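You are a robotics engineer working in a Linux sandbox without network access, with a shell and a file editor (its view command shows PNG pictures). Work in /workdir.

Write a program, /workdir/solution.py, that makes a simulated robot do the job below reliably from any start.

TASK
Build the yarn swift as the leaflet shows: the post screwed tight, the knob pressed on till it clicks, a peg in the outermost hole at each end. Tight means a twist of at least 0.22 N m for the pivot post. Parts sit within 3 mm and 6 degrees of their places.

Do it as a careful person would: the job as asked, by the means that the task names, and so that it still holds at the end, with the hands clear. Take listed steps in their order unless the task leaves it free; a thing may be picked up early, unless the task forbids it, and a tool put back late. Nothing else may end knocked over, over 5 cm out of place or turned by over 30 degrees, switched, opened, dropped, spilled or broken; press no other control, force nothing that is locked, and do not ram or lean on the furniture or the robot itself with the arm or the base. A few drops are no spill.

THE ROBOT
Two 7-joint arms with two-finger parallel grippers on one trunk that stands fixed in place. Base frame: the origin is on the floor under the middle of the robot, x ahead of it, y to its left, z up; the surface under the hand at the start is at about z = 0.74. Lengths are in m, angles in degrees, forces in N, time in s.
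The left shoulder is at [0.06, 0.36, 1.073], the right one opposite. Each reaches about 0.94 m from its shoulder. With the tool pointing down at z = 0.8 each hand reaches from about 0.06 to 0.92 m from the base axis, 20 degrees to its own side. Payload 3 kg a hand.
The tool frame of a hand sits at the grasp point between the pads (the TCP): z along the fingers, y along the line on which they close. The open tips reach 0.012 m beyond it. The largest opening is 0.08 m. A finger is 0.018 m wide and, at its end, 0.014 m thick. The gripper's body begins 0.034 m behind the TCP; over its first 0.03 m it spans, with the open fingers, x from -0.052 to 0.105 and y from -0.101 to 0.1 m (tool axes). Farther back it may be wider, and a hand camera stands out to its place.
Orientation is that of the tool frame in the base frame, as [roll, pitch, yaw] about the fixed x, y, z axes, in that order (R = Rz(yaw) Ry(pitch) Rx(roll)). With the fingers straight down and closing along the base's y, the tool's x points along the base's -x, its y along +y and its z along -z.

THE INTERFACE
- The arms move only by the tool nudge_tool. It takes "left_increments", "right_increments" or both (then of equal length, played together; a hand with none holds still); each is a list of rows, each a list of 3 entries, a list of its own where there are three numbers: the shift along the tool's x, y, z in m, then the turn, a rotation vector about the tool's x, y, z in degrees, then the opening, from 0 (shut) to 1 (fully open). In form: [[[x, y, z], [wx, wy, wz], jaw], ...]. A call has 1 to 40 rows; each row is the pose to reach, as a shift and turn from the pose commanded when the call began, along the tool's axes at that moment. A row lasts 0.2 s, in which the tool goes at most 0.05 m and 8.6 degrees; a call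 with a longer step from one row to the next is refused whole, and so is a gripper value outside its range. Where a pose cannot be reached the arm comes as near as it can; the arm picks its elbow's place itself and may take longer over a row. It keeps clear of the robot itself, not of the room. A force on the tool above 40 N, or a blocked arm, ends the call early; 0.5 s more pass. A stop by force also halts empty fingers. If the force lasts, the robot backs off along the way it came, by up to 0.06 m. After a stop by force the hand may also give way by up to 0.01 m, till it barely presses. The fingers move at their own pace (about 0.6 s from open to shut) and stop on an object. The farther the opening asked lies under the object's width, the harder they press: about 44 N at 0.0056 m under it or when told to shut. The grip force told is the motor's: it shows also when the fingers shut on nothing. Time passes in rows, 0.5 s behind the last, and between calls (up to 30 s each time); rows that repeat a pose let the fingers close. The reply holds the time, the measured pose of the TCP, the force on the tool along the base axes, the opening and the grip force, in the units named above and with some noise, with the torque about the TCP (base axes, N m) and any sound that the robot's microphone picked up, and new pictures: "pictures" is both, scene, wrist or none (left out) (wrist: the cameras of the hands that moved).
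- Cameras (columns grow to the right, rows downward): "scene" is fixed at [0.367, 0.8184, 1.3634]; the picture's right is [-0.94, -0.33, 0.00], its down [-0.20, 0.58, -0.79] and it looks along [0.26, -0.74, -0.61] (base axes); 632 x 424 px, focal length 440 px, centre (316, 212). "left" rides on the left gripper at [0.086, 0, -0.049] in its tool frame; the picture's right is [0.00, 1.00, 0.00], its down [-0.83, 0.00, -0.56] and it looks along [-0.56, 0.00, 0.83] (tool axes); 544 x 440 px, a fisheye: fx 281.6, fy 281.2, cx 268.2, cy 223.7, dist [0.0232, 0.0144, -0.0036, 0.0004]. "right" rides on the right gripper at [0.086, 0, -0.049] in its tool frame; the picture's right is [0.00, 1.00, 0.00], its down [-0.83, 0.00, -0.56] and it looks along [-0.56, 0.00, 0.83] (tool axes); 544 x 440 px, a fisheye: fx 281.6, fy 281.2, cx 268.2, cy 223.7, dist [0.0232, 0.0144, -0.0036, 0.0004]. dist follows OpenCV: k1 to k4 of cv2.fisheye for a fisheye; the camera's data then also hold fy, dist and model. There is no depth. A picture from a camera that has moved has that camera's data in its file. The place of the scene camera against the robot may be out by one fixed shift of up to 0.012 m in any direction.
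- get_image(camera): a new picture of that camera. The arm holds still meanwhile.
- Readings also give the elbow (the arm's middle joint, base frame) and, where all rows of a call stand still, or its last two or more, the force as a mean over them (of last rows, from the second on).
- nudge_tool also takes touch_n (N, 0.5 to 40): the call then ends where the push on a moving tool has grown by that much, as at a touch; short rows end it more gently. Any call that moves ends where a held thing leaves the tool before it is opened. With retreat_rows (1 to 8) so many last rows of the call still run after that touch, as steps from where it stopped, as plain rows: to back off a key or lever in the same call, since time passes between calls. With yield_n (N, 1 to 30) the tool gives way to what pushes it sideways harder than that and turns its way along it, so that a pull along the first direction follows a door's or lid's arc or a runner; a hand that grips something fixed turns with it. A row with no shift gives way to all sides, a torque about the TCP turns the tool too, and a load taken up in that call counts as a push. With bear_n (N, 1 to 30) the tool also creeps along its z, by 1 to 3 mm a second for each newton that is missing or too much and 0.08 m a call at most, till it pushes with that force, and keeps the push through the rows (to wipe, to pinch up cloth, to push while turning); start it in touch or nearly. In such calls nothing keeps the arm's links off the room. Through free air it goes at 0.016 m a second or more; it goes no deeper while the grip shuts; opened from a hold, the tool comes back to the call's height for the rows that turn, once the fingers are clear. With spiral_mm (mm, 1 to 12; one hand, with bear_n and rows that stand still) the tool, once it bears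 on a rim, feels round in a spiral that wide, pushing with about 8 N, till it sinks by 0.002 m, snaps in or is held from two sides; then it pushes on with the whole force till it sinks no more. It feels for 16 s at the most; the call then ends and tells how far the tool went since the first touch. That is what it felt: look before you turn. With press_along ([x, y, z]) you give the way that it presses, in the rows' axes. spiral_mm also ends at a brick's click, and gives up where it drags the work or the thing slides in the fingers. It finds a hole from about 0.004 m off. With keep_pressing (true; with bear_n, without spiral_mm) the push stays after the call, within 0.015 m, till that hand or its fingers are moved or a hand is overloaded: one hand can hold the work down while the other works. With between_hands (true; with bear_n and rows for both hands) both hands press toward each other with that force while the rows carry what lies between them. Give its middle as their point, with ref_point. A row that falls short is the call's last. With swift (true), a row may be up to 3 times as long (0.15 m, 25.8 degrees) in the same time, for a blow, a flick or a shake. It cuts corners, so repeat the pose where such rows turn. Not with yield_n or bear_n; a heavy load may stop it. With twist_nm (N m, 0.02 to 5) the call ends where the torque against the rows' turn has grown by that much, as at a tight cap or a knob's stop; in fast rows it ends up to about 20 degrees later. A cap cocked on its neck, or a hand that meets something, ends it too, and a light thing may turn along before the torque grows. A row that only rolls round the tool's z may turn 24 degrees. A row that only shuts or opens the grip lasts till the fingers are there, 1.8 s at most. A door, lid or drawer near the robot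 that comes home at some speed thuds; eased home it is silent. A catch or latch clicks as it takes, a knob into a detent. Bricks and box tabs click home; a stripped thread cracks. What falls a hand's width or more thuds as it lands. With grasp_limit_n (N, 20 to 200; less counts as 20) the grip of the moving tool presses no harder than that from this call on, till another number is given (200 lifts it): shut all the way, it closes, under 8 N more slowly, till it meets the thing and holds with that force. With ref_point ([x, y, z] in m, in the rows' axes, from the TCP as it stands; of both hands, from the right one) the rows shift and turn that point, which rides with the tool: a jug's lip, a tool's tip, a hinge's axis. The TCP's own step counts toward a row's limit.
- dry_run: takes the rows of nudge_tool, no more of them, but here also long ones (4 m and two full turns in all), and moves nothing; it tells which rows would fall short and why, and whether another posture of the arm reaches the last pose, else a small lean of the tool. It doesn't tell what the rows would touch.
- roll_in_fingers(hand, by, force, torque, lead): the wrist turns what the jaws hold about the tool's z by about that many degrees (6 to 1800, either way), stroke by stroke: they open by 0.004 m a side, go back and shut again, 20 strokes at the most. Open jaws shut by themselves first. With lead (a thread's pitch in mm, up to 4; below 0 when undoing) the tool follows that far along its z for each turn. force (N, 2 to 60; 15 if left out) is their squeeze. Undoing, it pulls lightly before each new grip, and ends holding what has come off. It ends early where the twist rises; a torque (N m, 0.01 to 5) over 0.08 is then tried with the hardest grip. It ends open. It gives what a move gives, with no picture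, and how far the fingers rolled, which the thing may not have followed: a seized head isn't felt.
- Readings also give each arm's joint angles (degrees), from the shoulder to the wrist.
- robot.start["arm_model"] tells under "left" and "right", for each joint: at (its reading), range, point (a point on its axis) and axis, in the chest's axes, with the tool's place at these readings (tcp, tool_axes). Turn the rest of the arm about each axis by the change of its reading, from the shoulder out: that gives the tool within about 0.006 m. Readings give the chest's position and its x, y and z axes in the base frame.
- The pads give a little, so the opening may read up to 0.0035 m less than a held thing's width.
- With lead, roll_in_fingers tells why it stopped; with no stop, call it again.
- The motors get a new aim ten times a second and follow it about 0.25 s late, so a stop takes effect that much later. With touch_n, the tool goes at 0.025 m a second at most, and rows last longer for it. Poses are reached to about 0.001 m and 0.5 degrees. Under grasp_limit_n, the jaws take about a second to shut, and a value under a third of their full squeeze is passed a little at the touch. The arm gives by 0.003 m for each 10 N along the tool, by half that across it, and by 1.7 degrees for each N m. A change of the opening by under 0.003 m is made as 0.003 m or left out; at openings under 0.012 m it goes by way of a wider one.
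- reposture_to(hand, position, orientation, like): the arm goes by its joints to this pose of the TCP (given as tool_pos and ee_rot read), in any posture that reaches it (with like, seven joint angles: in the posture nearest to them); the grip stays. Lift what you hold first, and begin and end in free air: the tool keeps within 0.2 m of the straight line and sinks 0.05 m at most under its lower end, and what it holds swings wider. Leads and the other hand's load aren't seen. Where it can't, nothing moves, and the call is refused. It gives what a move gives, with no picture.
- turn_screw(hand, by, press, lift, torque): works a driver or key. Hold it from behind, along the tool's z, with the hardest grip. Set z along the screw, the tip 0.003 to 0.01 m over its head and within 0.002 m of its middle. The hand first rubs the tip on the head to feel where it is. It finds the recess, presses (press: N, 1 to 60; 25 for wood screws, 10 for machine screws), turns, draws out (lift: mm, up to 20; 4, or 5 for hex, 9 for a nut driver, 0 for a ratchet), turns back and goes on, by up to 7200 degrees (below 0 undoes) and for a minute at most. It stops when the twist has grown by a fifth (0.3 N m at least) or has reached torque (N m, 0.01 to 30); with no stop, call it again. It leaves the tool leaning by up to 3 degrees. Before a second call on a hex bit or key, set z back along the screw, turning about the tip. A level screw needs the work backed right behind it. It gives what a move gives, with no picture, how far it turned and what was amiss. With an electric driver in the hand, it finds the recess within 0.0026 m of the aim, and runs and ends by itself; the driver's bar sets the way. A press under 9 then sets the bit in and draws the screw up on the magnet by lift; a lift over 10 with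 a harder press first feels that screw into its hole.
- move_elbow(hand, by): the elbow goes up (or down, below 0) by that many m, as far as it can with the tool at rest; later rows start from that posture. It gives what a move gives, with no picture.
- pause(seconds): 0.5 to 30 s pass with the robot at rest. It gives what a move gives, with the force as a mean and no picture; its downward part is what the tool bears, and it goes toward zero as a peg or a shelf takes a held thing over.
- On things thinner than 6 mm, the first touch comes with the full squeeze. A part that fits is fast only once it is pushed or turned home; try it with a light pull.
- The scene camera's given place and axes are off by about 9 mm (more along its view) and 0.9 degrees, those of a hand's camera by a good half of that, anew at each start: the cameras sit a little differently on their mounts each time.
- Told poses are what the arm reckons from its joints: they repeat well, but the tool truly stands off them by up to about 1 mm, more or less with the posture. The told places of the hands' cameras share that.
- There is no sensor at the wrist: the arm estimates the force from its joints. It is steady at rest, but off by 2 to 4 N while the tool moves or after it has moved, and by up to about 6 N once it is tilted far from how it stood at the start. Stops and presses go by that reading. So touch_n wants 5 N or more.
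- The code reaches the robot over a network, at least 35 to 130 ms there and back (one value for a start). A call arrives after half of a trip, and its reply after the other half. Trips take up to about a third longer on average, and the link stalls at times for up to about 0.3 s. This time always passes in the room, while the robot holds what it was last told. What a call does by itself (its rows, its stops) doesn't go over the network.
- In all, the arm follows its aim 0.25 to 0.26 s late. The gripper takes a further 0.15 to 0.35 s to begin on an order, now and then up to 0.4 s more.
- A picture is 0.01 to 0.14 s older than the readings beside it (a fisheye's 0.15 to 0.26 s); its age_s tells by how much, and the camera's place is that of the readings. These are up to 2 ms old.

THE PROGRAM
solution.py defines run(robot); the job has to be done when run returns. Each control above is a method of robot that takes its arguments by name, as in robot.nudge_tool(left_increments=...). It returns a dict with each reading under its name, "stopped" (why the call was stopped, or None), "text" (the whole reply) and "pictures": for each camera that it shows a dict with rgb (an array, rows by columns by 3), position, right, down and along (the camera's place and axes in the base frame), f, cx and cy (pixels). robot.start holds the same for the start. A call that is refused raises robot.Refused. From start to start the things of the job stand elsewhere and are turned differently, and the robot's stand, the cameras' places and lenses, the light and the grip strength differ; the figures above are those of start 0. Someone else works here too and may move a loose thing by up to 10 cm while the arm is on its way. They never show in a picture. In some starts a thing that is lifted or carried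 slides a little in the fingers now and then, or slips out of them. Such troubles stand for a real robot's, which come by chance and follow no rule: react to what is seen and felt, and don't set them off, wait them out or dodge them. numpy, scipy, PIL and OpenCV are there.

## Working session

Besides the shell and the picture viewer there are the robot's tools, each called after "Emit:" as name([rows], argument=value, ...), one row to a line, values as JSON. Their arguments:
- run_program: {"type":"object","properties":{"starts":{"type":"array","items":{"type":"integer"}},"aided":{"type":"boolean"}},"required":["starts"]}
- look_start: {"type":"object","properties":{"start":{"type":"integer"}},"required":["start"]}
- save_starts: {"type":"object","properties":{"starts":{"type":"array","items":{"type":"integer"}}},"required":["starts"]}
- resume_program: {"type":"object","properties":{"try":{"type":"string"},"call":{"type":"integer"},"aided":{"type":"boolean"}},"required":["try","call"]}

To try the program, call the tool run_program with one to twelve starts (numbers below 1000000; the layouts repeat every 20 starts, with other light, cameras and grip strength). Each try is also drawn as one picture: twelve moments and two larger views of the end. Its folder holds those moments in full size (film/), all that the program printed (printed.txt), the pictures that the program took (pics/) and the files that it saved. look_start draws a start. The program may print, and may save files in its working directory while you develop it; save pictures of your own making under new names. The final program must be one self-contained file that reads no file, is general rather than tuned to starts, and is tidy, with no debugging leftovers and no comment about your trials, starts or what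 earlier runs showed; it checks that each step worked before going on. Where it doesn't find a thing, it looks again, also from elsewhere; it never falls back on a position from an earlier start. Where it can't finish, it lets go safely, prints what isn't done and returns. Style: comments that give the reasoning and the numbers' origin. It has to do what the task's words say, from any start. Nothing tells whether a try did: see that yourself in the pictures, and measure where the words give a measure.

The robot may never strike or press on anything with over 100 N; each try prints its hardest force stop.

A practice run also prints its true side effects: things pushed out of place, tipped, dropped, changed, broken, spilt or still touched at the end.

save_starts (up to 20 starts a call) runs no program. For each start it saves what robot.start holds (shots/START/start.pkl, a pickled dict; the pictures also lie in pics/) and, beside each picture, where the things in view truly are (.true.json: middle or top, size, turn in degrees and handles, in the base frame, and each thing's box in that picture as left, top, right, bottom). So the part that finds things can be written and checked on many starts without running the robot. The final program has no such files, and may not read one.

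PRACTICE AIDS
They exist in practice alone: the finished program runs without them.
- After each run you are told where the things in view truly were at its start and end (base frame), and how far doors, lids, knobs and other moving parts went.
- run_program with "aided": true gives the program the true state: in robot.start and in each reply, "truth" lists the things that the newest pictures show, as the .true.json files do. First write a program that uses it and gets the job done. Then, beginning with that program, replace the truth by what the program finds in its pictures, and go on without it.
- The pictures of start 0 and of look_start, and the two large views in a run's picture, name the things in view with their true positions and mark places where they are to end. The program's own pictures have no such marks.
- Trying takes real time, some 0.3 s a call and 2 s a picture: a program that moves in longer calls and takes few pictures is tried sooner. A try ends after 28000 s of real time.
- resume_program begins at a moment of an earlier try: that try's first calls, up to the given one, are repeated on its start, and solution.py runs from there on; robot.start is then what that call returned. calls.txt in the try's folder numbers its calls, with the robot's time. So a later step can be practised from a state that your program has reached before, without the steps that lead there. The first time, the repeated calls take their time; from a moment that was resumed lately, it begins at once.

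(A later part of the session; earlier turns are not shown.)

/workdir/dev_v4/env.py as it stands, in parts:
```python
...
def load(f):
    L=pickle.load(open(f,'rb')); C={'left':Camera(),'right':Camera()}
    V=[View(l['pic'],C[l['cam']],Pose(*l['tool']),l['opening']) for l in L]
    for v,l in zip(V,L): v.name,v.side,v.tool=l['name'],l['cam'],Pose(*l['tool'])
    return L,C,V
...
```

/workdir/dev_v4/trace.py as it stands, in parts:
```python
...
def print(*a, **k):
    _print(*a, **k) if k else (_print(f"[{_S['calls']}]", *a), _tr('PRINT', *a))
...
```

```bash
cd /workdir; cat dev/p5_arm.py dev/p6_bench.py
```

```text
# ----------------------------------------------------------------------------- the arms

FULL_OPENING = 0.08
STEP, TURN_STEP = 0.045, 8.0       # per row; the limits are 0.05 m and 8.6 degrees
WRIST = -0.21 * Z                  # in the tool frame
OVERVIEW_Z = 1.06                  # the fingertips clear the leaflet, the tallest thing, by 4 cm


def tool_axes(yaw, lean=0.0):
    """Fingers down, turned by `yaw`; a positive lean points them away from the camera's side, as in reaching ahead."""
    return turn(yaw * Z) @ turn(-lean * Y) @ DOWN


class Chain:
    """An arm's joints, to judge beforehand whether a pose is in easy reach."""

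    def __init__(self, model, chest):
        self.points, self.axes = chest(model["point"]), np.array(model["axis"]) @ chest.R.T
        self.home, self.limits = np.array(model["at"]), np.array(model["range"])
        self.tool = chest @ Pose(model["tcp"], Rotation.from_matrix(np.array(model["tool_axes"]).T).as_matrix())

    def forward(self, joints):
        """The tool's pose and each joint's point and axis."""
        turns = turn(self.axes * (joints - self.home)[:, None])
        moved, points, axes = Pose(), [], []
        for point, axis, R in zip(self.points, self.axes, turns):
            points.append(moved(point))
            axes.append(moved.R @ axis)
            moved = moved @ Pose(point - R @ point, R)
        return moved @ self.tool, np.array(points), np.array(axes)

    def solve(self, pose):
        """Joint angles for a pose with the elbow up (third joint at 0), or None."""
        joints = np.array([0.0, 20, 0, 110, 0, 50, 0])
        joints[0] = heading(pose(WRIST) - self.points[0]) * np.sign(self.axes[0, 2])
        now, _, axes = self.forward(joints)
        wanted = swing(pose.R[:, 2], now.R[:, 2]) @ pose.R
        joints[6] = turn_vector(wanted @ now.R.T) @ axes[6]
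        free = [0, 1, 3, 4, 5, 6]
        for _ in range(40):
            now, points, axes = self.forward(joints)
            miss = np.concatenate([pose.p - now.p, 0.3 * np.radians(turn_vector(pose.R @ now.R.T))])
            if np.linalg.norm(miss) < 1 * MM:
                middle = self.limits[6].mean()
                joints[6] = middle + wrap(joints[6] - middle)
                return joints
            jacobian = np.hstack([np.cross(axes, now.p - points), 0.3 * axes])[free].T
            step = np.degrees(np.linalg.solve(jacobian.T @ jacobian + 1e-4 * np.eye(6), jacobian.T @ miss))
            joints[free] += step / max(1, np.abs(step).max() / 20)
        return None

    def ease(self, pose, sideways=75):
        """Degrees to spare at the tightest joint, with the forearm rolled by `sideways` at most; negative if out of reach."""
        joints = self.solve(pose)
        if joints is None:
            return -90.0
        spare = np.minimum(joints - self.limits[:, 0], self.limits[:, 1] - joints)
        stretched = (joints[3] - 30) / 2      # the arm is at its longest with the elbow near 27 degrees
        return min(spare.min(), stretched, sideways - abs(joints[4]))


class Arm:
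    def __init__(self, robot, side, sounds):
        start = robot.start
        self.robot, self.side, self.sign = robot, side, 1 if side == "left" else -1
        self.chain = Chain(start["arm_model"][side], Pose(start["chest position"], np.array(start["chest axes"]).T))
        self.shoulder = self.chain.points[0]
        self.rest = Pose([0.54, self.sign * 0.62, OVERVIEW_Z], DOWN)       # the upper arm stands upright there
        self.camera = Camera()
        self.width = FULL_OPENING      # the opening asked for
        self.held = self.grip = None   # the part in the fingers, and its pose in the tool frame
        self.setbacks = []             # the poses in which something went wrong
        self.sounds = sounds           # all that the microphone has heard, shared by both arms
        self.note(start)
        self.aim = self.pose           # the commanded pose, from which rows count

    def note(self, reply):
        side = self.side
        self.pose = Pose(reply[f"{side}_tool_pos"], Rotation.from_euler("xyz", reply[f"{side}_ee_rot"], degrees=True).as_matrix())
        self.opening, self.joints = reply[f"{side}_opening"], np.array(reply[f"{side}_joint angles"])
        self.force = np.array(reply[f"{side}_ft_force"])
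        self.listen(reply)
        if self.held:
            self.held.pose = self.pose @ self.grip
        return reply

    def listen(self, reply):
        self.sounds += [line for line in reply["text"].splitlines() if line.startswith("heard")]
        return reply

    @property
    def lag(self):
        """How far the tool is held up above its aim. The arm gives 3 mm for 10 N, a finer gauge than its force reading."""
        return self.pose.p[2] - self.aim.p[2]

    @property
    def wind_up(self):
        """The twist that holds the hand back from a clockwise turn, in N m. The arm gives 1.7 degrees for each."""
        return turn_vector(self.pose.R @ self.aim.R.T)[2] / 1.7

    @property
    def cramped(self):
        """Whether a joint is at its end, or the wrist has flipped over."""
        return np.abs(self.joints[:, None] - self.chain.limits).min() < 1.5 or abs(self.joints[4]) > 120

    def azimuth(self, point):
        return heading(point - self.shoulder)

    def distance(self, point):
        return np.linalg.norm((point - self.shoulder)[:2])

    def ease(self, pose):
        """As for the joints, but the hand also keeps its own width off the other arm, which rests in this one's mirror image."""
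        inward = level(self.azimuth(self.rest.p) - 90 * self.sign)
        room = (pose([0 * Z, WRIST]) * (1, -1, 1) - self.shoulder) @ inward
        return self.chain.ease(pose) if room.min() > 0.22 else -90.0

    def within_reach(self, pose):
        """The pose, drawn toward the shoulder as far as it has to be."""
        nearer = (pose.shifted(-by * level(self.azimuth(pose.p))) for by in np.arange(0, 0.1, 0.01))
        return next((near for near in nearer if self.ease(near) > 3), pose)

    def split(self, pose):
        """A pose's tilt (a rotation vector) and its yaw, counted within the last joint's range."""
        _, _, z, w = Rotation.from_matrix(pose.R @ DOWN.T).as_quat()
        middle = self.azimuth(pose.p) + self.sign * self.chain.limits[6].mean()
        yaw = middle + wrap(2 * heading([w, z]) - middle)
        return np.append(turn_vector(turn(-yaw * Z) @ pose.R @ DOWN.T), yaw)

    def way(self, a, b, step=STEP):
        """Poses on the straight line from a to b, a row apart; the first and the last step are half as long."""
        first, change = self.split(a), self.split(b) - self.split(a)
        rows = max(np.linalg.norm(b.p - a.p) / step, (np.linalg.norm(change[:3]) + abs(change[3])) / TURN_STEP)
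        count = int(rows) + 1
        shares = np.minimum((np.arange(count + 1) + 0.5) / count, 1) if rows > 0.5 else [1]
        return [Pose(a.p + t * (b.p - a.p), turn((first + t * change)[3] * Z) @ turn((first + t * change)[:3]) @ DOWN)
                for t in shares]

    def follow(self, poses, **options):
        """Sends one row for each pose, with the present opening. Gives the reason of a stop, or None."""
        for k in range(0, len(poses), 40):
            steps = [self.aim.inverse() @ pose for pose in poses[k:k + 40]]
            rows = [[step.p.tolist(), turn_vector(step.R).tolist(), self.width / FULL_OPENING] for step in steps]
            reply = self.note(self.robot.nudge_tool(**{f"{self.side}_increments": rows}, **options))
            stopped = reply["stopped"] or ("out of reach" if "out of reach" in reply["text"] else None)
            self.aim = self.pose if stopped else poses[k:k + 40][-1]
            if stopped:
                return stopped
        return None

    def move(self, *poses, step=STEP):
        """Goes through the poses in free air. Near a singular posture the arm may end a little short, and gets a second go."""
        for ahead in poses, poses[-1:]:
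            stopped = self.follow([pose for a, b in zip((self.aim,) + ahead, ahead)
                                   for pose in self.way(a, b, step)] + [poses[-1]])
            miss = self.aim.inverse() @ self.pose
            if not stopped and np.linalg.norm(miss.p) < 4 * MM and np.linalg.norm(turn_vector(miss.R)) < 3:
                self.aim = self.aim @ Pose(0.3 * miss.p, turn(0.3 * turn_vector(miss.R)))     # lest rounding add up
                return
            self.aim = self.pose
            if stopped or np.linalg.norm(miss.p) > 0.03:
                break
        raise Setback(f"the {self.side} hand did not get to its place ({stopped or 'it fell short'})")

    def jaws(self, width, **options):
        self.width = min(width, FULL_OPENING)
        self.follow([self.aim] * 2, **options)

    def view(self):
        return View(self.listen(self.robot.get_image(camera=self.side))["pictures"][self.side],
                    self.camera, self.pose, self.opening)


# ----------------------------------------------------------------------------- room and grips

Grip = namedtuple("Grip", "cost pose width thickness use")      # pose: of the tool, in the part's frame
BUILD, PASS, SHIFT = range(3)      # uses of a grip: to put a part on, pass it to the other hand, or only move it into the open
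FINGER_ROOM = 6 * MM       # on each side of a part as the open fingers come down


def gap(boxes, pose, cloud):
    """How far boxes in that pose are from the nearest point of the cloud; negative if they cut into it."""
    local = pose.inverse()(cloud[np.abs(cloud - pose.p).max(1) < 0.3])
    return min(np.maximum(low - local, local - high).max(1).min(initial=1.0) for low, high in boxes)


def hand_gap(pose, opening, cloud):
    """The same for the hand, and with the table."""
    boxes = finger_boxes(opening) + HAND_BOXES
    lowest = min(pose((low + high) / 2)[2] - np.abs(pose.R[2]) @ (high - low) / 2 for low, high in boxes)
    return min(gap(boxes, pose, cloud), lowest - TABLE_Z)


def backed_off(tool, by):
    """The tool moved away from a grip, as nearly upward as the jaws allow."""
    closing = tool.R[:, 1]
    return tool.shifted(by * unit(Z - closing[2] * closing))


def quarter_roll(part):
    """By how many degrees, in whole quarter turns, a part lies rolled off its proper underside."""
    return 90 * round((roll_of(part.pose) if part.shape in BARS else angle_between(part.pose.R[:, 2], Z)) / 90)


def straightened(part):
    """The part's pose without a tilt that is only noise, or a peg's play in its hole."""
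    bar = part.shape in BARS
    up = part.pose.R @ turn(-bar * quarter_roll(part) * X) @ Z
    if angle_between(up, Z) > (2 if bar else 7):
        return part.pose
    return part.pose.turned(swing(up, Z), part.pose((0 if bar else 0.73) * part.shape.height * Z))


def bar_grips(part):
    """Across the bar and close beside the notch, with 9 mm between a finger and the bar that is to cross it."""
    shape, quarter = part.shape, quarter_roll(part)
    roll, beside = roll_of(part.pose) - quarter, shape.width / 2 / MM + 18
    width, height = (shape.height, shape.width) if quarter % 180 else (shape.width, shape.height)
    sides = (-1,) if quarter else (1, -1)       # 1: the camera is over the notch; -1 leaves that way free for the other hand
    for skew in np.arange(0, abs(roll) + 1, 7) * np.sign(roll):        # the hand is too wide to follow every roll
        across = width * np.cos(np.radians(skew)) + height * abs(np.sin(np.radians(skew)))
        middle = Pose(-shape.height / 2 * Z, turn(-(quarter + skew) * X))
        for yaw, side, offset, lean, depth in product((0, 180), sides, (beside, 52, 72, 100), (0, 8, -12, -25),
                                                      (5, 3, 0, -3, -6, -8.5)):
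            use = SHIFT if depth < -5 or abs(skew) > 10 or offset > 80 else PASS if quarter else BUILD
            cost = (offset - beside) / 15 + (side < 0) + abs(lean) / 10 + (5 - depth) / 3 + abs(skew) / 4 + 8 * (use == SHIFT)
            pose = middle @ Pose(side * offset * MM * level(yaw) + (height / 2 - depth * MM) * Z, tool_axes(yaw, lean))
            yield Grip(cost, pose, across + 2 * FINGER_ROOM, width, use)
            yield Grip(cost + 3, pose, across + 5 * MM, width, use)       # for a narrow gap; the aim is good to 1.5 mm


# Grips on turned parts: height of the TCP over the foot and thickness there (mm), and the leans that suit. The heights
# keep the fingertips off whatever the part stands on, and its top (or the axle through it) off the palm.
TURNED_GRIPS = {POST: [(70, 8, (0,)), (28, 34, (-45, -55))],
                COLLAR: [(15, 32, (0,)), (17, 32, (0, -20, 10, -35)), (19, 32, (0,)), (21, 32, (0,))],
                KNOB: [(22, 27, (0, -20, 15, -35, -45)), (28, 27, (0, 15)), (30, 27, (0, 15))],
                PEG: [(82, 12.5, (0, 15, -15, 25, -25, 35, -35)), (70, 12.5, (45, -45))]}
# Grips on those that have toppled: the same two sizes, by how much the jaws may come down askew, and the use.
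LYING_GRIPS = {POST: [(24, 34, (0,), PASS), (7, 34, (0,), PASS), (72, 8, (0, 25, -25, 45, -45), SHIFT), (25, 50, (90,), SHIFT)],
               COLLAR: [(6, 32, (0,), SHIFT)],
               KNOB: [(1, 23.4, (0,), PASS), (22, 27, (0,), SHIFT), (15.5, 31, (90,), SHIFT)],
               PEG: [(45, 12.5, (0,), PASS), (42, 12.5, (25, -25, 45, -45), SHIFT), (78, 12.5, (0, 25, -25, 45, -45), SHIFT),
                     (18, 17.6, (0,), SHIFT), (102, 17.6, (0,), SHIFT)]}


def turned_grips(part):
    """From any side if the part stands; if it leans, with the jaws level."""
    up = part.pose.R[2]
    yaws = range(0, 360, 15) if up[2] > 0.99 else (heading(up), heading(up) + 180)
    for rank, (height, thickness, leans) in enumerate(TURNED_GRIPS[part.shape]):
        across = thickness * MM if part.shape is POST else part.shape.width
        for yaw, lean in product(yaws, leans):
            pose = Pose(height * MM * Z, tool_axes(yaw, lean))
            yield Grip(rank + abs(lean) / 10, pose, across + 2 * FINGER_ROOM, thickness * MM, BUILD)


def lying_grips(part):
    """From above, and with the very tips if need be. To pass the part on, hand and camera have to be off its top."""
    up = heading(part.pose.R[2])
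    for rank, (height, thickness, skews, best_use) in enumerate(LYING_GRIPS[part.shape]):
        for skew, end, roll, lean in product(skews, (0, 180), (0, 10, -10, 30, -30), (0, 12, -12, 25, -25, 45, -45)):
            axes, slant = tool_axes(up + roll + 180, 90 + lean) @ turn((end + skew) * Z), np.radians(abs(skew) % 90)
            across = (thickness + 18 * np.sin(slant)) / np.cos(slant)       # a finger is 18 mm wide
            use = SHIFT if end or lean < 0 else best_use
            # At the post's shoulder a finger has to stay over the axle.
            for short in (18,) if thickness > 40 else (0, 3, 5, 7, 9.5):
                cost = rank / 4 + (abs(skew) % 90 + abs(roll) + abs(lean)) / 10 + short / 2 + 8 * (use == SHIFT)
                yield Grip(cost, Pose((height * Z + short * level(up + roll)) * MM, axes),
< truncated lines 271-305 >
...e grip in the middle of its picture


class Bench:
    """Both arms and the things on the table: looking, picking up and setting down, whatever the part."""

    def __init__(self, robot, things):
        self.robot, self.things, self.sounds = robot, things, []
        self.arms = [Arm(robot, side, self.sounds) for side in ("left", "right")]
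        self.table = None

    def present(self, *without):
        return [thing for thing in self.things if thing.pose and thing not in without]

    def cloud(self, *without):
        return np.concatenate([np.zeros((0, 3))] + [thing.pose(thing.shape.skin) for thing in self.present(*without)])

    def nearest_arm(self, point):
        return min(self.arms, key=lambda arm: arm.distance(point))

    def other(self, arm):
        return next(other for other in self.arms if other is not arm)

    def park(self, arm):
        """Takes the arm out of the way, and straightens its posture if that has drifted."""
        try:
            if np.linalg.norm(arm.aim.p - arm.rest.p) > 0.02:
                self.hop(arm, arm.rest)
        except Setback:
            if not arm.cramped:
                raise
        if arm.cramped or abs(arm.joints[2]) > 25:
            # The first and third joint can only be told apart with the upper arm off the vertical.
            pose = arm.rest.shifted(np.copysign(0.12, arm.joints[1]) * level(arm.azimuth(arm.rest.p)))
            arm.note(self.robot.reposture_to(hand=arm.side, position=pose.p.tolist(), orientation=[180, 0, 180],
                                             like=arm.chain.solve(pose).tolist()))
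            arm.aim = arm.pose
            arm.move(arm.rest)

    def hop(self, arm, goal):
        """Up, across and down, no higher than the hand and its load need."""
        cloud = self.cloud(arm.held)

        def clear(pose):
            return (hand_gap(pose, max(arm.width, arm.opening), cloud) > 12 * MM
                    and (not arm.held or gap([arm.held.shape.bounds], pose @ arm.grip, cloud) > 12 * MM))

        z = max(arm.aim.p[2], goal.p[2])
        while z < OVERVIEW_Z + 0.04 and not all(map(clear, arm.way(arm.aim.at_height(z), goal.at_height(z), 0.025))):
            z += 0.015
        arm.move(*[arm.within_reach(end.at_height(z)) for end in (arm.aim, goal) if end.p[2] < z], goal)

    def travel(self, arm, goal):
        self.park(self.other(arm))
        if arm.cramped or abs(arm.joints[2]) > 55:       # an elbow far aside shortens the reach
            self.park(arm)
        self.hop(arm, goal)

    def look(self, arm, target, bearings, elevation=60, distance=0.22):
        """Views of a point from those bearings (counted from the arm's own direction), or as near to them as there is room."""
        views, cloud = [], self.cloud()
        arm.width = FULL_OPENING
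        for bearing in bearings:
            for farther, share in product((0, 0.04, 0.08, 0.14), (1, 0.6, 0.2)):
                axes = tool_axes(arm.azimuth(target) + bearing * share, CAMERA_ELEVATION - elevation)
                pose = Pose(target - axes @ (CAMERA_AT + (distance + farther) * CAMERA_ALONG), axes)
                if arm.ease(pose) > 6 and hand_gap(pose, FULL_OPENING, cloud) > 15 * MM:
                    self.travel(arm, pose)
                    views.append(arm.view())
                    break
        return views

    def judge_at(self, part, goal):
        """Gives a function that tells the strain on an arm when it has the part at the goal in some grip."""
        cloud, known = self.cloud(part), {}

        def judge(arm, grip):
            key = arm.side, *grip.pose.inverse().p.round(4), *grip.pose.R[2].round(3)       # alike from all sides
            if key not in known:
                known[key] = min(strain(arm, end @ grip.pose, grip.width, cloud) for end in variants(part.shape, goal))
            return known[key]
        return judge

    def choose_grip(self, part, goal):
        """The (cost, arm, grip) that serves best both to take the part and to put it at the goal."""
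        pose, everything, others, at_goal = straightened(part), self.cloud(), self.cloud(part), self.judge_at(part, goal)
        best = np.inf, None, None
        for grip, arm in product(sorted(grips_on(part.at(pose)), key=lambda grip: grip.cost), self.arms):
            cost = grip.cost + 4 * (arm.distance(pose.p) - self.nearest_arm(pose.p).distance(pose.p))
            if cost >= best[0] or gap(finger_boxes(grip.thickness), pose @ grip.pose, others) < 0.5 * MM:
                continue
            cost += strain(arm, pose @ grip.pose, grip.width, everything)
            if cost < best[0] and grip.use == BUILD:
                cost += at_goal(arm, grip)
            if cost < best[0]:
                best = cost, arm, grip
        return best

    def pick(self, part, goal):
        """Takes the part firmly, in a way that suits the goal, and gives the arm that holds it."""
        for _ in range(5):
            if part.shape in BARS or straightened(part) is part.pose:       # one view does not show how it leans
                views = self.look(self.nearest_arm(part.pose.p), part.pose.p, (-60, 60))
                if not settle(part, views, self.present()):
                    raise Setback(f"the {part.name} is not where it was")
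            _, arm, grip = self.choose_grip(part, goal)
            if not grip:
                raise NoRoom(f"no hand can get at the {part.name}")
            arm.width = grip.width
            planned = straightened(part) @ grip.pose
            self.travel(arm, backed_off(planned, HOVER))
            if not best_fit([part], [Pose()], [arm.view()], (3, 3, 0.7, 1, 1, 2), self.present(), reaches=(16, 10, 6, 4, 3)):
                raise Setback(f"the {part.name} is not where it was")
            tool = straightened(part) @ grip.pose
            if np.linalg.norm(tool.p - planned.p) > 5 * MM:
                continue
            self.reach_down(arm, tool)
            self.grasp(arm, part, straightened(part), grip)
            arm.move(backed_off(arm.aim, 0.025), step=6 * MM)
            firm = grip.use != SHIFT and arm.opening < grip.thickness + 1.5 * MM       # wider: it is held by its corners
            if firm and grip.use == PASS:
                arm = self.turn_over(arm, goal)
            if firm and self.hand_for(arm, goal):
                return arm
            self.set_aside(arm)
        raise Setback(f"got no firm hold of the {part.name}")

    def reach_down(self, arm, tool):
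        """Brings the open fingers round a part. If a tip lands on something just short of the aim, that depth will do."""
        arm.move(backed_off(tool, 0.045))
        arm.follow(arm.way(arm.aim, tool, 3 * MM) + [tool], touch_n=12)
        short = arm.pose.p[2] - tool.p[2]
        if short > 5 * MM:
            raise Setback("a finger met something on the way down")
        if short > 1.3 * MM:
            arm.follow([arm.pose.raised(0.7 * MM)])

    def grasp(self, arm, part, pose, grip):
        arm.jaws(0)
        if not part.handled:
            part.handled, part.home = True, pose
        if not max(2 * MM, grip.thickness - 6 * MM) < arm.opening < grip.width - 3 * MM:
            arm.jaws(grip.width)
            raise Setback(f"the fingers missed the {part.name}")
        held = arm.pose.inverse() @ pose
        if part.shape in (POST, PEG):       # the jaws turn a slim part into line, and centre any
            held = held.turned(swing(held.R[:, 2], held.R[:, 2] * (1, 0, 1)), 0 * Z)
        held = held.shifted(-held(grip.pose.p)[1] * Y)
        if part.shape not in BARS:          # alike from all sides, so its x may as well point at a pad
            held = held @ flat((0, 0, 0), heading(held.R[1]))
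        arm.held, arm.grip = part, held

    def ways_to_pass(self, giver, goal):
        """Yields (cost, pose of the giver, pose of the taker, its grip), with each hand coming from its own side."""
        part, taker, at_goal = giver.held, self.other(giver), self.judge_at(giver.held, goal)
        if part.shape in BARS:        # each hand rolls half the way, and they hold on either side of the notch
            toward = turn(-giver.sign * angle_between(giver.grip.R[:, 2], -Z) / 2 * X)
            gives = [Pose(MEETING, toward @ tool_axes(yaw)) for yaw in (0, 180)]
            grips = [Grip(0, Pose((side * 72 * X - 5 * Z) * MM, tool_axes(yaw)), 0.06, part.shape.width, BUILD)
                     for yaw in (0, 180) for side in (1, -1)]
        else:                         # the giver holds it out upright
            gives = [min((Pose(MEETING, pose.R @ giver.grip.R.T) for pose in variants(part.shape, Pose())),
                         key=lambda give: give.R[1, 2] * giver.sign)]
            grips = turned_grips(part.at(Pose()))
        hand = np.concatenate([box_skin(low, high, 8 * MM) for low, high in HAND_BOXES + finger_boxes(giver.opening)])
        for give, grip in product(gives, grips):
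            take = give @ giver.grip @ grip.pose
            room, finger_room = (gap(boxes, take, give(hand)) for boxes in (HAND_BOXES, finger_boxes(grip.thickness)))
            if take.R[1, 2] * taker.sign < 0.1 and room > 5 * MM and finger_room > MM:
                ease = min(giver.chain.ease(give, 150), taker.chain.ease(take, 150))
                if ease > 3:
                    yield grip.cost + 0.05 / room + 20 / ease + min(at_goal(taker, grip), 20), give, take, grip

    def turn_over(self, giver, goal):
        """Passes a toppled part to the other hand, which takes it from its top. Gives the hand that has it."""
        part, taker = giver.held, self.other(giver)
        self.travel(giver, Pose(MEETING, DOWN))
        self.check_grip(giver, giver.view())
        _, give, take, grip = min(self.ways_to_pass(giver, goal), key=lambda way: way[0], default=[None] * 4)
        if not grip:
            return giver
        back = Pose(-0.08 * Z)
        taker.width = grip.width
        giver.move(give)
        taker.move((take @ back).shifted(0.12 * taker.sign * Y), take @ back)
        try:
            taker.move(take, step=8 * MM)
            self.grasp(taker, part, part.pose, grip)
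        except Setback:
            taker.move(take @ back, step=0.015)
            raise
        self.release(giver)
        giver.move(give @ back, step=0.015)
        self.travel(taker, Pose(MEETING, DOWN))
        self.check_grip(taker, taker.view())
        return taker

    def check_grip(self, arm, view):
        """Sees how the part sits in the fingers now: between the pads it can slide, and swivel about their axis."""
        part, tool = arm.held, arm.pose
        slides = [(0, 0, 0), (0, 7, 0), (0, 14, 0)] + [(side * x, z, side * swivel) for side in (1, -1)
                                                       for x, z, swivel in ((7, 0, 0), (5, 5, 0), (0, 0, 12), (0, 5, 25))]
        moves = [tool @ Pose((x * MM, 0, z * MM), turn(swivel * Y)) @ tool.inverse() for x, z, swivel in slides]
        if not best_fit([part], moves, [view], (3, 0.7, 3, 1, 5, 1), self.present(), reaches=(20, 12, 7, 4, 3), frame=tool):
            raise Setback(f"the {part.name} does not show in the fingers")
        arm.grip = tool.inverse() @ part.pose

    def hand_for(self, arm, goal):
        """The best pose of the hand that has its part at the goal."""
        cloud, opening = self.cloud(arm.held), arm.opening + 2 * FINGER_ROOM
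        tools = [end @ arm.grip.inverse() for end in variants(arm.held.shape, goal)]
        strains = [strain(arm, tool.raised(2 * MM), opening, cloud) for tool in tools]
        return tools[np.argmin(strains)] if min(strains) < np.inf else None

    def sink(self, arm, tool, step=4 * MM, give=3.5 * MM):
        """Lowers the hand in steps, till it is there or is held up by `give`. Tells how far it is short."""
        while arm.aim.p[2] > tool.p[2] + 1e-6 and arm.lag < give:
            z = max(arm.aim.p[2] - step, tool.p[2])
            stopped = arm.follow([tool.at_height((arm.aim.p[2] + z) / 2), tool.at_height(z)])
            if stopped:
                raise Setback(f"the {arm.side} hand was stopped ({stopped})")
        return arm.pose.p[2] - tool.p[2]

    def release(self, arm):
        """Takes the load off and opens."""
        width = (arm.held.shape.width if arm.held else arm.opening) + 2 * FINGER_ROOM
        if arm.lag > MM:
            arm.follow([arm.aim.raised(arm.lag)])
        arm.held = None
        arm.jaws(width)

    def let_go(self, arm):
        if arm.width == 0:
            self.release(arm)
        arm.move(backed_off(arm.aim, HOVER), step=15 * MM)

    def free_spots(self, part, roll=0):
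        """Poses on the bare table with room round them for the fingers, and higher up for the hand; the nearest first."""
        shape, cloud, lying = part.shape, self.cloud(part), Pose(R=turn(roll * X))
        rest = TABLE_Z - lying(shape.skin)[:, 2].min() + RUBBER_FEET * (shape in (STUD_BAR, CROSS_FOOT) and not roll)
        tall, steps = cloud[cloud[:, 2] > TABLE_Z + 0.045], np.arange(-0.42, 0.43, 0.015)
        changes = grid(steps, steps, (0, 15, -15, 35, -35, 60, -60, 90) if shape in BARS else (0,)).reshape(-1, 3)
        along = heading(part.pose.R[:, 0]) if shape in BARS else 90       # a toppled part is laid with its foot toward the robot
        for x, y, yaw in changes[np.argsort(np.linalg.norm(changes * (1, 1, 2 * MM), axis=1))]:
            spot = flat(part.pose.p + (x, y, 0), along + yaw).at_height(rest) @ lying
            if (self.on_table(spot(shape.skin[::7]), 0.04) and np.all(np.linalg.norm((tall - spot.p)[:, :2], axis=1) > 0.13)
                    and gap([shape.bounds], spot, cloud) > 0.028):
                yield spot

    def on_table(self, points, margin):
        cells = np.clip(((points - TABLE_GRID[0, 0]) / CELL)[:, :2].astype(int), 0, np.array(self.table.shape) - 1)
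        return self.table[cells[:, 0], cells[:, 1]].min() > margin

    def set_down(self, arm, spots):
        """Puts the held part down at the first of the spots that the hand can serve."""
        tool = next(filter(None, (self.hand_for(arm, spot) for spot in spots)), None)
        if not tool:
            raise Setback(f"there is no room to put the {arm.held.name} down")
        self.travel(arm, tool.raised(0.024))
        self.sink(arm, tool.raised(-2 * MM), give=1.5 * MM)
        self.let_go(arm)

    def set_aside(self, arm):
        """Onto the bare table, from a little above it if the fingers reach below the part."""
        part, roll = arm.held, quarter_roll(arm.held)
        rack = [part.home] if part.shape is PEG and not roll else []       # a peg cannot stand on the table
        rolls = (55, 125) if part.shape is COLLAR and roll else (roll,)       # let go at a slant, it falls flat
        spots = (spot.raised(by) for by, roll in product((0, 0.01, 0.03), rolls) for spot in self.free_spots(part, roll))
        self.set_down(arm, chain(rack, spots))
```

```bash
cd /workdir; cat dev/tilt.py; cat dev/trace.py; ls runs | tail -20
```

```text
_insert = Builder.insert
def _ins(s, arm, seat):
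    _insert(s, arm, seat)
    if arm.held.shape is PEG:
        T = s.robot.get_image(camera=arm.side)["truth"]
        A = [t for t in T if t["name"] == "notched arm"]; P = min((t for t in T if t["name"] == "yarn peg"), key=lambda t: np.linalg.norm(t["centre"] - arm.pose.p))
        _tr("TILT", [round(1000 * (t["foot_top_z"][1] - t["foot_top_z"][0] - .018) / 2, 1) for t in A], "r", round(1000 * np.hypot(*(np.array(P["centre"]) - A[0]["centre"])[:2]), 1), "z", P["centre"][2])
Builder.insert = _ins


# ---- dev tracing (not part of the final program)
import pickle, time, traceback, inspect as _insp
np.set_printoptions(precision=1, suppress=True, linewidth=200)
_tf = open('trace.txt', 'w'); _S = dict(t=0, calls=0, views=[], fits=[], truth=None)
_NAMES = {id(v): k for k, v in list(globals().items()) if isinstance(v, Shape)}
def _tr(*a): print(f"[{_S['calls']} t{_S['t']:.0f} c{time.process_time():.0f}]", *a, file=_tf, flush=True)
def _ps(p): return f"{p.p*1000} y{heading(p.R[:,0]):.1f} up{np.degrees(p.R[:2,2])}" if p else 'None'
_print = print
def print(*a, **k):
    _print(*a, **k) if k else (_print(f"[{_S['calls']}]", *a), _tr('PRINT', *a))
class _Robot:
    def __init__(s, r): s.r = r; s.start = r.start; s.Refused = r.Refused
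    def __getattr__(s, n):
        def call(**k):
            rep = getattr(s.r, n)(**k); _S['calls'] += 1; _S['t'] = rep.get('t') or _S['t']
            if n == 'get_image': _S['truth'] = rep.get('truth'); _S['pic'] = rep['pictures'][k['camera']]
            else:
                extra = [l for l in rep['text'].split('\n') if not l.startswith(('left_', 'right_', 'chest', 't:', 'left joints', 'right joints'))]
                if extra or rep['stopped']: _tr(n, extra, rep['stopped'])
            return rep
        return call
_view = Arm.view
def view(self):
    v = _view(self); v.id = len(_S['views']); p = dict(_S['pic']); p['rgb'] = cv2.imencode('.jpg', p['rgb'], [1, 97, cv2.IMWRITE_JPEG_SAMPLING_FACTOR, cv2.IMWRITE_JPEG_SAMPLING_FACTOR_444])[1]
    _S['views'].append(dict(cam=self.side, pic=p, truth=_S['truth'], tool=(self.pose.p, self.pose.R), opening=self.opening, call=_S['calls']))
    return v
Arm.view = view
_best_fit, _fit = best_fit, fit
def _log(parts, views, res):
    who = [f.function for f in _insp.stack()[2:5]]
    if 'find' in who or 'tell_apart' in who or 'still_there' in who or who[0] == 'best_fit': return
    _S['fits'].append(dict(who=who, views=[v.id for v in views], parts=[(_NAMES[id(p.shape)], p.pose.p, p.pose.R) for p in parts]))
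    _tr(f"fit#{len(_S['fits'])-1}", '<'.join(who[:2]), [v.id for v in views][-3:], res if isinstance(res, bool) else round(res, 2), _NAMES[id(parts[0].shape)], _ps(parts[0].pose), ' '.join(f'{p.support:.2f}' for p in parts))
def best_fit(parts, moves, views, *a, **k):
    r = _best_fit(parts, moves, views, *a, **k); _log(parts, views, r); return r
def fit(parts, views, *a, **k):
    r = _fit(parts, views, *a, **k); _log(parts, views, r); return r
def _after(cls, name, say):
    f = getattr(cls, name)
    def g(self, *a, **k):
        r = f(self, *a, **k); _tr(name, say(self, r, *a)); return r
    setattr(cls, name, g)
_after(Bench, 'choose_grip', lambda s, r, part, *a: f"{part.name} cost {r[0]:.1f} " + (f"{r[1].side} {_ps(r[2].pose)} use {r[2].use}" if r[1] else ''))
_after(Bench, 'grasp', lambda s, r, arm, part, *a: f"{part.name} at {_ps(arm.pose)} opening {arm.opening*1000:.1f} grip {_ps(arm.grip)} j {arm.joints}")
_after(Bench, 'reach_down', lambda s, r, arm, tool: f"err {(arm.pose.p-tool.p)*1000}")
_after(Bench, 'check_grip', lambda s, r, arm, *a: f"opening {arm.opening*1000:.1f} grip {_ps(arm.grip)}")
_after(Bench, 'sink', lambda s, r, arm, tool: f"short {r*1000:.1f} lag {arm.lag*1000:.1f} err {(arm.pose.p-tool.p)[:2]*1000} {_ps(arm.pose)} j {arm.joints} F {arm.force}")
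_after(Builder, 'wrench', lambda s, r, arm, *a: f'{r} {_ps(arm.pose)} j {arm.joints} wind {np.array(_S.pop("w"))*10}')
_tp = Builder.turn_post
def _turn_post(s, arm, sweep, rows):
    _tp(s, arm, sweep, rows)
    if sweep < 10: _S.setdefault('w', []).append(arm.wind_up)
Builder.turn_post = _turn_post
_after(Builder, 'post_rise', lambda s, r, *a: f"{r*1000:.2f}")
_after(Builder, 'sits', lambda s, r, part, seat, *a: f"{part.name} {r} goal {_ps(s.place(part.shape, seat))}")
_after(Builder, 'identify', lambda s, r, *a: ''.join(f"\n     {_NAMES[id(t.shape)]} {_ps(t.pose)}" for t in s.things))
_after(Bench, 'hop', lambda s, r, arm, *a: f"{arm.side} {arm.pose.p*1000} j {arm.joints}")
_after(Builder, 'calibrate', lambda s, r, *a: [(a.camera.mount.p*1000, turn_vector(a.camera.mount.R)) for a in s.arms])
_init = Builder.__init__
def _new(self, robot): _init(self, robot); _S['b'] = self
Builder.__init__ = _new
import os; _tr(os.getcwd())
_run = run
def run(robot):
    try: _run(_Robot(robot))
    except Exception: _tr(traceback.format_exc()); raise
    finally:
        b = _S['b']
        pickle.dump(dict(views=_S['views'], fits=_S['fits'], cams={a.side: (a.camera.mount.p, a.camera.mount.R, a.camera.tint) for a in b.arms}), open('log.pkl', 'wb'))
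035_start138
035_start139
036_start136
037_start136
038_start136
039_start136
040_start136
041_start136
042_start140
042_start141
042_start142
042_start143
042_start144
042_start145
042_start146
042_start147
042_start148
042_start149
042_start150
042_start156
```

```bash
cd /workdir; for s in 140 141 142 143 144 145 146 147 148 149 150 156; do echo "== $s"; f=$(find runs/042_start$s -name trace.txt | head -1); awk '/choose_grip peg/{p=1} p' $f | grep -E "sink|TILT|heard" | cut -c1-130; done
```

```text
== 140
[336 t734 c126] sink short 1.9 lag 1.9 err [0.  0.4] [706.5 200.6 914.9] y-141.9 up[18.4 15.1] j [42.  57.8 -1.6 59.8  0.7 38.   2
[337 t734 c126] TILT [9.5, 1.5] r 163.8 z 0.888
[354 t773 c139] sink short -0.2 lag -0.2 err [ 0.  -0.2] [797.7 -10.4 912.6] y-141.8 up[10.7  8.8] j [ 27.2  53.5  -3.8  63.7   8.
[355 t773 c139] TILT [0.0, 0.0] r 164.0 z 0.886
[371 t802 c144] sink short 0.5 lag 0.5 err [-0.1 -0.2] [496.3 109.8 912.1] y-141.6 up[-0.8 -0.9] j [ 46.2  27.1   1.1 105.   -0.7 
[372 t802 c144] TILT [0.0, 3.5] r 161.6 z 0.887
[388 t829 c147] sink short 0.4 lag 0.4 err [0.  0.5] [ 586.1 -101.6  913. ] y-141.5 up[-0.  0.] j [ 30.2  18.3  -4.2 119.2   2.   
[389 t829 c147] TILT [0.0, 0.0] r 162.5 z 0.888
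== 141
[333 t698 c102] sink short 0.6 lag 0.6 err [-0.2  0.6] [703.2  90.2 912.6] y113.2 up[-0.5  1.3] j [ 28.1  56.5  12.1  55.3  -9.4  
[334 t698 c102] TILT [0.0, 0.0] r 162.2 z 0.887
[350 t729 c108] sink short -0.5 lag -0.5 err [ 0.  -0.3] [ 737.7 -138.2  911.5] y113.4 up[-0.3  1. ] j [11.6 39.   8.  85.8 -4.9 5
[351 t729 c108] TILT [0.0, 0.0] r 164.4 z 0.886
[367 t758 c112] sink short 0.3 lag 0.3 err [-0.2  0.2] [475.4  55.9 911.8] y128.5 up[-0.4  0.5] j [ 23.7  20.1  21.8 118.7  -9.7  
[368 t758 c112] TILT [0.0, 0.0] r 162.4 z 0.886
[384 t786 c116] sink short 0.3 lag 0.3 err [-0.2 -0. ] [ 509.6 -171.8  912.5] y128.7 up[-0.5  1. ] j [  6.9   4.6  15.4 139.5  -0.
[385 t786 c116] TILT [0.0, 0.0] r 164.0 z 0.887
== 142
[340 t743 c104] sink short 0.2 lag 0.2 err [ 0.5 -0.2] [628.  171.1 912.2] y128.7 up[-1.   0.9] j [ 24.6  58.8  33.3  57.8 -28.4  
[341 t743 c104] TILT [0.0, 0.0] r 161.9 z 0.886
[357 t779 c113] sink short -0.3 lag -0.3 err [ 0.3 -0.2] [719.2 -40.1 911.4] y128.3 up[-0.8  0.7] j [  2.   48.2  33.3  77.5 -26.3
[358 t779 c113] TILT [0.0, 0.0] r 163.8 z 0.885
[374 t810 c119] sink short 0.4 lag 0.4 err [-0.3  0.5] [417.6  79.8 911. ] y143.2 up[-1.4  1.1] j [  1.8  24.3  49.8 122.4 -24.1  
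[375 t810 c119] TILT [0.0, 2.0] r 161.2 z 0.886
[392 t845 c124] sink short -0.1 lag -0.1 err [ 0.1 -0.3] [ 509.3 -133.3  910.2] y143.4 up[-1.5  1.5] j [ -7.5   8.7  33.6 135.9  -
[393 t845 c124] TILT [0.0, 0.0] r 164.6 z 0.885
== 143
[345 t725 c114] sink short 2.4 lag 2.4 err [ 0.4 -0.4] [686.9 -91.6 914.8] y151.6 up[-0.9  1.1] j [12.6 33.7 12.1 94.8 -6.6 52.7 5
[353 t736 c116] sink short 1.4 lag 1.4 err [-0.4  0.1] [689.1 -91.1 914.1] y151.6 up[-1.6  1.5] j [12.6 34.4 12.  93.6 -5.8 53.6 5
[354 t736 c116] TILT [0.0, 9.5] r 165.0 z 0.888
[371 t769 c122] sink short 0.5 lag 0.5 err [-0.   0.1] [519.9  66.6 912.7] y151.7 up[-1.   0.8] j [ 19.5  26.8  24.9 109.1 -13.2  
[372 t769 c122] TILT [0.0, 0.0] r 162.1 z 0.888
[388 t798 c127] sink short 0.2 lag 0.2 err [ 0.1 -0.2] [ 530.8 -259.5  911.4] y136.8 up[-0.5  1.1] j [ -0.5   3.9  12.3 140.5   0.
[389 t798 c127] TILT [0.0, 0.0] r 164.1 z 0.886
[405 t826 c131] sink short 0.7 lag 0.7 err [ 0.2 -0.1] [ 361.7 -101.4  911.6] y136.8 up[0.1 0.7] j [  9.5 -10.5  32.9 156.4  11.5 
[406 t826 c131] TILT [0.0, 0.0] r 163.1 z 0.887
== 144
[335 t715 c119] sink short -0.0 lag -0.0 err [0.3 0.1] [813.2  41.5 912.4] y-146.5 up[19.8 13.1] j [27.2 57.4  1.1 60.9  2.5 37.4 
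[336 t715 c119] TILT [0.0, 0.0] r 162.2 z 0.887
[352 t754 c133] sink short -0.5 lag -0.5 err [0.2 0.2] [642.6 196.  913. ] y-131.9 up[ 9.1 10.2] j [40.3 50.5  4.8 69.2 -3.4 46.7 
[353 t754 c133] TILT [0.0, 0.0] r 164.2 z 0.886
[369 t782 c138] sink short -0.5 lag -0.5 err [-0.1 -0.1] [ 659.9 -130.2  912. ] y-131.6 up[-0.7 -0.7] j [ 19.5  27.2   1.7 104.9  
[370 t782 c138] TILT [0.0, 0.0] r 162.2 z 0.886
[386 t811 c142] sink short 0.7 lag 0.7 err [0. 0.] [488.4  24.4 913.1] y-132.1 up[-0.3 -0.2] j [ 31.3  17.2  10.8 121.2  -4.6  42.
[387 t811 c142] TILT [0.0, 0.0] r 163.2 z 0.887
== 145
[312 t656 c99] sink short -0.0 lag -0.0 err [-0.2  0.3] [624.5  84.1 912. ] y-155.5 up[-1.4 -0.3] j [ 18.1  43.7  26.5  82.  -20. 
[313 t656 c99] TILT [0.0, 0.0] r 163.6 z 0.887
[329 t689 c107] sink short -0.6 lag -0.6 err [-0.1 -0.1] [ 717.1 -127.1  913.5] y-155.3 up[-2.1 -0.3] j [  1.2  39.1  22.8  88.  -
[330 t689 c107] TILT [0.0, 0.0] r 164.2 z 0.885
[346 t719 c112] sink short 0.2 lag 0.2 err [0.5 0.5] [414.3 -11.8 912.6] y-155.6 up[-0.6 -0.3] j [ -1.    8.5  45.  137.1  -9.5  3
[347 t719 c112] TILT [0.0, 0.0] r 162.3 z 0.887
[363 t747 c117] sink short -0.3 lag -0.3 err [0.3 0.1] [ 511.  -220.8  910.6] y-140.5 up[-1.  -0.4] j [-13.1   3.3  30.1 141.7  -2
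[364 t747 c117] TILT [0.0, 0.0] r 162.0 z 0.886
== 146
[322 t670 c100] sink short 0.4 lag 0.4 err [-0.5  0. ] [535.4 179.3 911.8] y159.4 up[-1.7  0.4] j [ 24.4  45.1  32.   82.1 -23.8  
[323 t670 c100] TILT [0.0, 0.0] r 162.0 z 0.885
[339 t703 c108] sink short -0.1 lag -0.1 err [-0.3  0.1] [680.1   2.4 912.2] y144.5 up[-1.   0.8] j [ 10.7  42.9  25.3  83.1 -18.5
[340 t703 c108] TILT [0.0, 0.0] r 163.8 z 0.885
[356 t733 c113] sink short 0.0 lag 0.0 err [-0.2 -0.6] [356.   31.9 912. ] y144.7 up[-0.1  0.1] j [ -0.9   8.6  53.1 138.6 -11.4  
[357 t733 c113] TILT [0.0, 0.0] r 162.6 z 0.885
[374 t766 c118] sink short 0.7 lag 0.7 err [ 0.  -0.3] [ 504.1 -145.7  912.1] y144.3 up[-0.7  0.5] j [  1.2   6.   24.2 138.1  -2.
[375 t766 c118] TILT [0.0, 0.0] r 164.6 z 0.886
== 147
[336 t734 c122] sink short -0.8 lag -0.8 err [0.2 0.1] [634.1 267.  911.1] y-144.4 up[-1.1 -0.7] j [  0.4  18.4   8.9 119.4  -2.9 
[337 t734 c122] TILT [0.0, 0.0] r 164.4 z 0.885
[354 t793 c151] sink short 0.1 lag 0.1 err [-0.1  0.3] [768.1  80.5 912.4] y-129.3 up[15.2 18.6] j [ 31.6  52.8  -0.8  68.6  15.  
[355 t793 c151] TILT [0.0, 0.0] r 162.9 z 0.887
[371 t823 c156] sink short -0.3 lag -0.3 err [0.2 0.1] [446.4 132.7 911. ] y-129.4 up[-0.6 -0.8] j [ 47.8  24.8   4.4 109.   -2.7 
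[372 t823 c156] TILT [0.0, 0.0] r 162.3 z 0.886
[388 t852 c161] sink short 0.0 lag 0.0 err [-0.8 -0.2] [576.7 -58.  913.8] y-129.3 up[1.2 2.3] j [ 33.1  19.3  -3.1 118.1   3.6  4
[389 t852 c161] TILT [0.0, 0.0] r 164.6 z 0.888
== 148
[314 t676 c108] sink short 0.1 lag 0.1 err [ 0.5 -0.4] [627.4 230.  913.4] y-134.4 up[9.7 9.9] j [ 28.9  57.6  28.9  62.2 -29.9  5
[315 t676 c108] TILT [0.0, 0.0] r 164.2 z 0.887
[331 t713 c119] sink short -0.4 lag -0.4 err [ 0.  -0.2] [745.1  32.2 911.7] y-134.2 up[-0.2 -0.5] j [ 15.9  62.3  29.4  49.2 -27.
[332 t713 c119] TILT [0.0, 0.0] r 163.7 z 0.886
[348 t742 c124] sink short 0.2 lag 0.2 err [0.4 0.4] [430.4 113.4 911.5] y-134.5 up[-0.4 -0.1] j [ 11.   28.   43.4 114.4 -25.5  4
[349 t742 c124] TILT [0.0, 0.0] r 162.5 z 0.886
[365 t770 c128] sink short 0.1 lag 0.1 err [ 0.2 -0.3] [546.2 -86.4 913. ] y-134.3 up[-0.1  0.1] j [-11.6  19.1  41.4 124.7 -18.5 
[366 t770 c128] TILT [0.0, 0.0] r 163.0 z 0.887
== 149
[344 t704 c101] sink short -0.3 lag -0.3 err [ 0.1 -0.3] [515.6 263.5 911.8] y152.1 up[-1.2  0.2] j [ 39.7  55.3  23.9  60.4 -19.9
[345 t704 c101] TILT [0.0, 0.0] r 162.3 z 0.887
[361 t741 c113] sink short 0.5 lag 0.5 err [ 0.  -0.4] [638.6  68.5 912.2] y152.4 up[-0.8  0.3] j [ 18.   43.   24.2  82.5 -18.2  
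[362 t741 c113] TILT [0.0, 0.0] r 164.2 z 0.886
[378 t772 c121] sink short 2.0 lag 2.0 err [-0.1  0.5] [320.1 141.  913.1] y152.5 up[-0.9  0.6] j [ 24.1  19.5  38.8 123.5 -16.5  
[386 t782 c122] nudge_tool ['heard: pop'] None
[386 t782 c122] sink short 0.0 lag 0.0 err [0.4 0.2] [323.4 140.  911.1] y152.1 up[-1.8  0.6] j [ 24.2  19.9  38.3 123.2 -15.3  42
[387 t782 c122] TILT [0.0, 15.5] r 158.7 z 0.886
[388 t784 c122] nudge_tool ['heard: snap'] None
[403 t812 c127] sink short 0.1 lag 0.1 err [0.2 0.1] [442.  -53.6 913.4] y151.7 up[-0.5  0.4] j [  7.    5.6  31.4 138.9  -3.8  36
[404 t812 c127] TILT [0.0, 0.0] r 163.0 z 0.887
== 150
[332 t736 c129] sink short -0.2 lag -0.2 err [ 0.7 -0.1] [834.2  29.5 911.9] y-156.0 up[30.1 13.1] j [ 39.1  59.1 -18.1  65.3  23.
[333 t736 c129] TILT [0.5, 0.0] r 163.8 z 0.886
[349 t774 c140] sink short -0.1 lag -0.1 err [-0.1  0.3] [650.4 167.7 912.8] y-156.6 up[12.8  5.5] j [ 54.2  48.8 -16.5  74.2  10.
[350 t774 c141] TILT [0.0, 0.0] r 163.8 z 0.887
[366 t804 c145] sink short -0.0 lag -0.0 err [0.5 0.3] [ 698.7 -155.5  911.6] y-156.4 up[-1.6 -0.7] j [ 35.8  34.  -21.1  96.3  14
[367 t804 c145] TILT [0.0, 0.0] r 162.9 z 0.887
[383 t831 c149] sink short 0.3 lag 0.3 err [-0.1  0.1] [514.3 -17.1 912.4] y-156.6 up[-1.3 -0.5] j [ 54.3  17.3 -17.7 121.6   8.1 
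[384 t831 c149] TILT [0.0, 0.0] r 161.6 z 0.887
== 156
[333 t690 c109] sink short 0.5 lag 0.5 err [0.3 0.1] [598.2 217.6 912.8] y152.5 up[-1.2  0.9] j [ -0.9  15.2  16.  124.3  -6.9  42
[334 t690 c109] TILT [0.0, 0.0] r 162.3 z 0.886
[351 t725 c117] sink short -0.2 lag -0.2 err [-0.1 -0.1] [720.2  24.3 912.8] y137.6 up[-0.2  0.5] j [ 16.9  51.8  21.   65.8 -17.4
[352 t725 c117] TILT [0.0, 0.0] r 163.0 z 0.887
[368 t755 c122] sink short 0.5 lag 0.5 err [ 0.2 -0.1] [402.7  93.6 911.9] y137.6 up[-0.4  0.5] j [ 15.3  20.1  38.2 122.7 -17.5  
[369 t755 c122] TILT [0.0, 0.0] r 162.4 z 0.887
[385 t782 c126] sink short 0.2 lag 0.2 err [-0.3 -0.3] [523.6 -97.7 914.6] y137.6 up[-0. -0.] j [ -3.   12.6  32.4 130.3 -10.6  39
[386 t782 c126] TILT [0.0, 0.0] r 163.2 z 0.889
```

```bash
cd /workdir; cat > dev/t50.py <<'E'
import pickle, glob, numpy as np
np.set_printoptions(precision=2, suppress=True, linewidth=200)
rows=[]
for f in sorted(glob.glob('runs/042_*/**/log.pkl', recursive=True)):
    L=pickle.load(open(f,'rb')); V=L['views']; F=L['fits']
    for i,ft in enumerate(F):
        if ft['who'][0]=='check_grip' and ft['parts'][0][0]=='PEG':
            v=V[ft['views'][0]]; tp,tR=v['tool']; T=v['truth']
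            _,p,R=ft['parts'][0]
            P=[t for t in T if t['name']=='yarn peg']
            if not P: continue
            P=min(P,key=lambda t:np.linalg.norm(t['centre']-tp))
            A=[t for t in T if t['name']=='notched arm']
            nx=F[i+1]; arm=[q for q in nx['parts'] if q[0]=='LOWER_ARM'][0]
            if tR[2,2]>-0.99: continue
            c=p+R[:,2]*0.056
            rows.append(np.r_[tR.T@(np.array(P['centre'])-tp)*1e3, tR.T@(c-tp)*1e3, tR.T@(p-tp)*1e3, np.degrees(tR.T@R[:,2])[:2], (tR.T@(arm[1]-np.array(A[0]['centre'])))[:2]*1e3])
    print(f[:18], np.mean(rows[-3:],0))
rows=np.array(rows); print(len(rows)); print('true c | fit c | fit tip | fit tilt | arm fit-true'); print(rows.mean(0)); print(rows.std(0)); print(P)
E
python dev/t50.py; grep -n "^PEG\b\|^PEG =" -A3 dev/p2_shapes.py; grep -n "ARM_HOLES" dev/p2_shapes.py
```

```text
runs/042_start140/ [ 0.69  0.9  25.3   0.57  0.36 25.12 -0.09  0.3  81.11  0.67  0.07 -0.61 -1.02]
runs/042_start141/ [-0.2  -0.19 25.87  0.67  0.16 24.9  -0.29  0.02 80.9   0.99  0.15 -0.87 -0.31]
runs/042_start142/ [-0.82 -0.04 25.87  2.13 -0.27 23.97  0.33 -0.38 79.93  1.84  0.11  0.41 -0.51]
runs/042_start143/ [ 1.06  0.43 24.61  0.76  1.35 24.49 -0.27  0.9  80.47  1.05  0.47 -0.82  0.34]
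runs/042_start144/ [-0.13  0.26 25.7   0.15  0.51 24.96 -0.51  0.29 80.96  0.68  0.23 -0.01  0.09]
runs/042_start145/ [-2.41  0.07 26.23 -0.24 -0.28 25.48 -1.28 -0.52 81.47  1.06  0.25  1.49 -1.06]
runs/042_start146/ [-0.63 -0.08 26.43  0.83 -0.36 24.9   0.03 -0.35 80.89  0.81 -0.02  0.19 -0.47]
runs/042_start147/ [-0.1  -0.31 25.37  0.16 -0.04 25.35  0.2  -0.29 81.33 -0.03  0.25  0.1   0.01]
runs/042_start148/ [ 0.55 -0.14 25.73  0.72 -0.04 25.1   0.47 -0.05 81.1   0.25  0.01 -0.91  0.1 ]
runs/042_start149/ [-0.72  0.29 25.23  0.77 -0.43 24.85 -0.22 -0.47 80.84  1.01  0.04 -0.49 -0.9 ]
runs/042_start150/ [-0.8  -0.02 25.27  0.31 -0.23 25.36 -0.87 -0.27 81.35  1.21  0.05  0.05 -0.42]
runs/042_start156/ [-1.23  0.01 26.   -0.48  0.26 25.95 -0.88  0.27 81.95  0.41 -0.01  0.28 -0.18]
42
true c | fit c | fit tip | fit tilt | arm fit-true
[-0.44  0.13 25.72  0.65  0.09 25.04 -0.29 -0.02 81.03  0.96  0.12  0.06 -0.37]
[1.13 0.38 0.82 1.11 0.58 0.85 0.97 0.5  0.85 0.75 0.18 0.79 0.5 ]
{'name': 'yarn peg', 'centre': [0.527, -0.1, 0.925], 'size': [0.018, 0.018, 0.112], 'yaw': -83.0, 'tilt': 0, 'foot_top_z': [0.869, 0.981]}
206:PEG = turned(DARK, [(2.4, 0), (3.9, 1.5), (3.9, 16), (8.8, 16), (8.8, 20), (6.25, 28),
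207-                    (6.25, 92), (8.8, 100), (8.7, 105), (5.3, 112)])
208-BARS = STUD_BAR, CROSS_FOOT, LOWER_ARM, UPPER_ARM
209-ARM_TRAY = tray(380, 230, (-94, -86, -100, 100, 5, 13), (86, 94, -100, 100, 5, 13))      # with its two rails
197:ARM_HOLES = np.array([-163, -128, -93, 0, 93, 128, 163]) * MM
201:LOWER_ARM = notched_bar(PALE, 360 * MM, 30 * MM, 18 * MM, 1, ARM_HOLES)
202:UPPER_ARM = notched_bar(PALE, 360 * MM, 30 * MM, 18 * MM, -1, ARM_HOLES)
```

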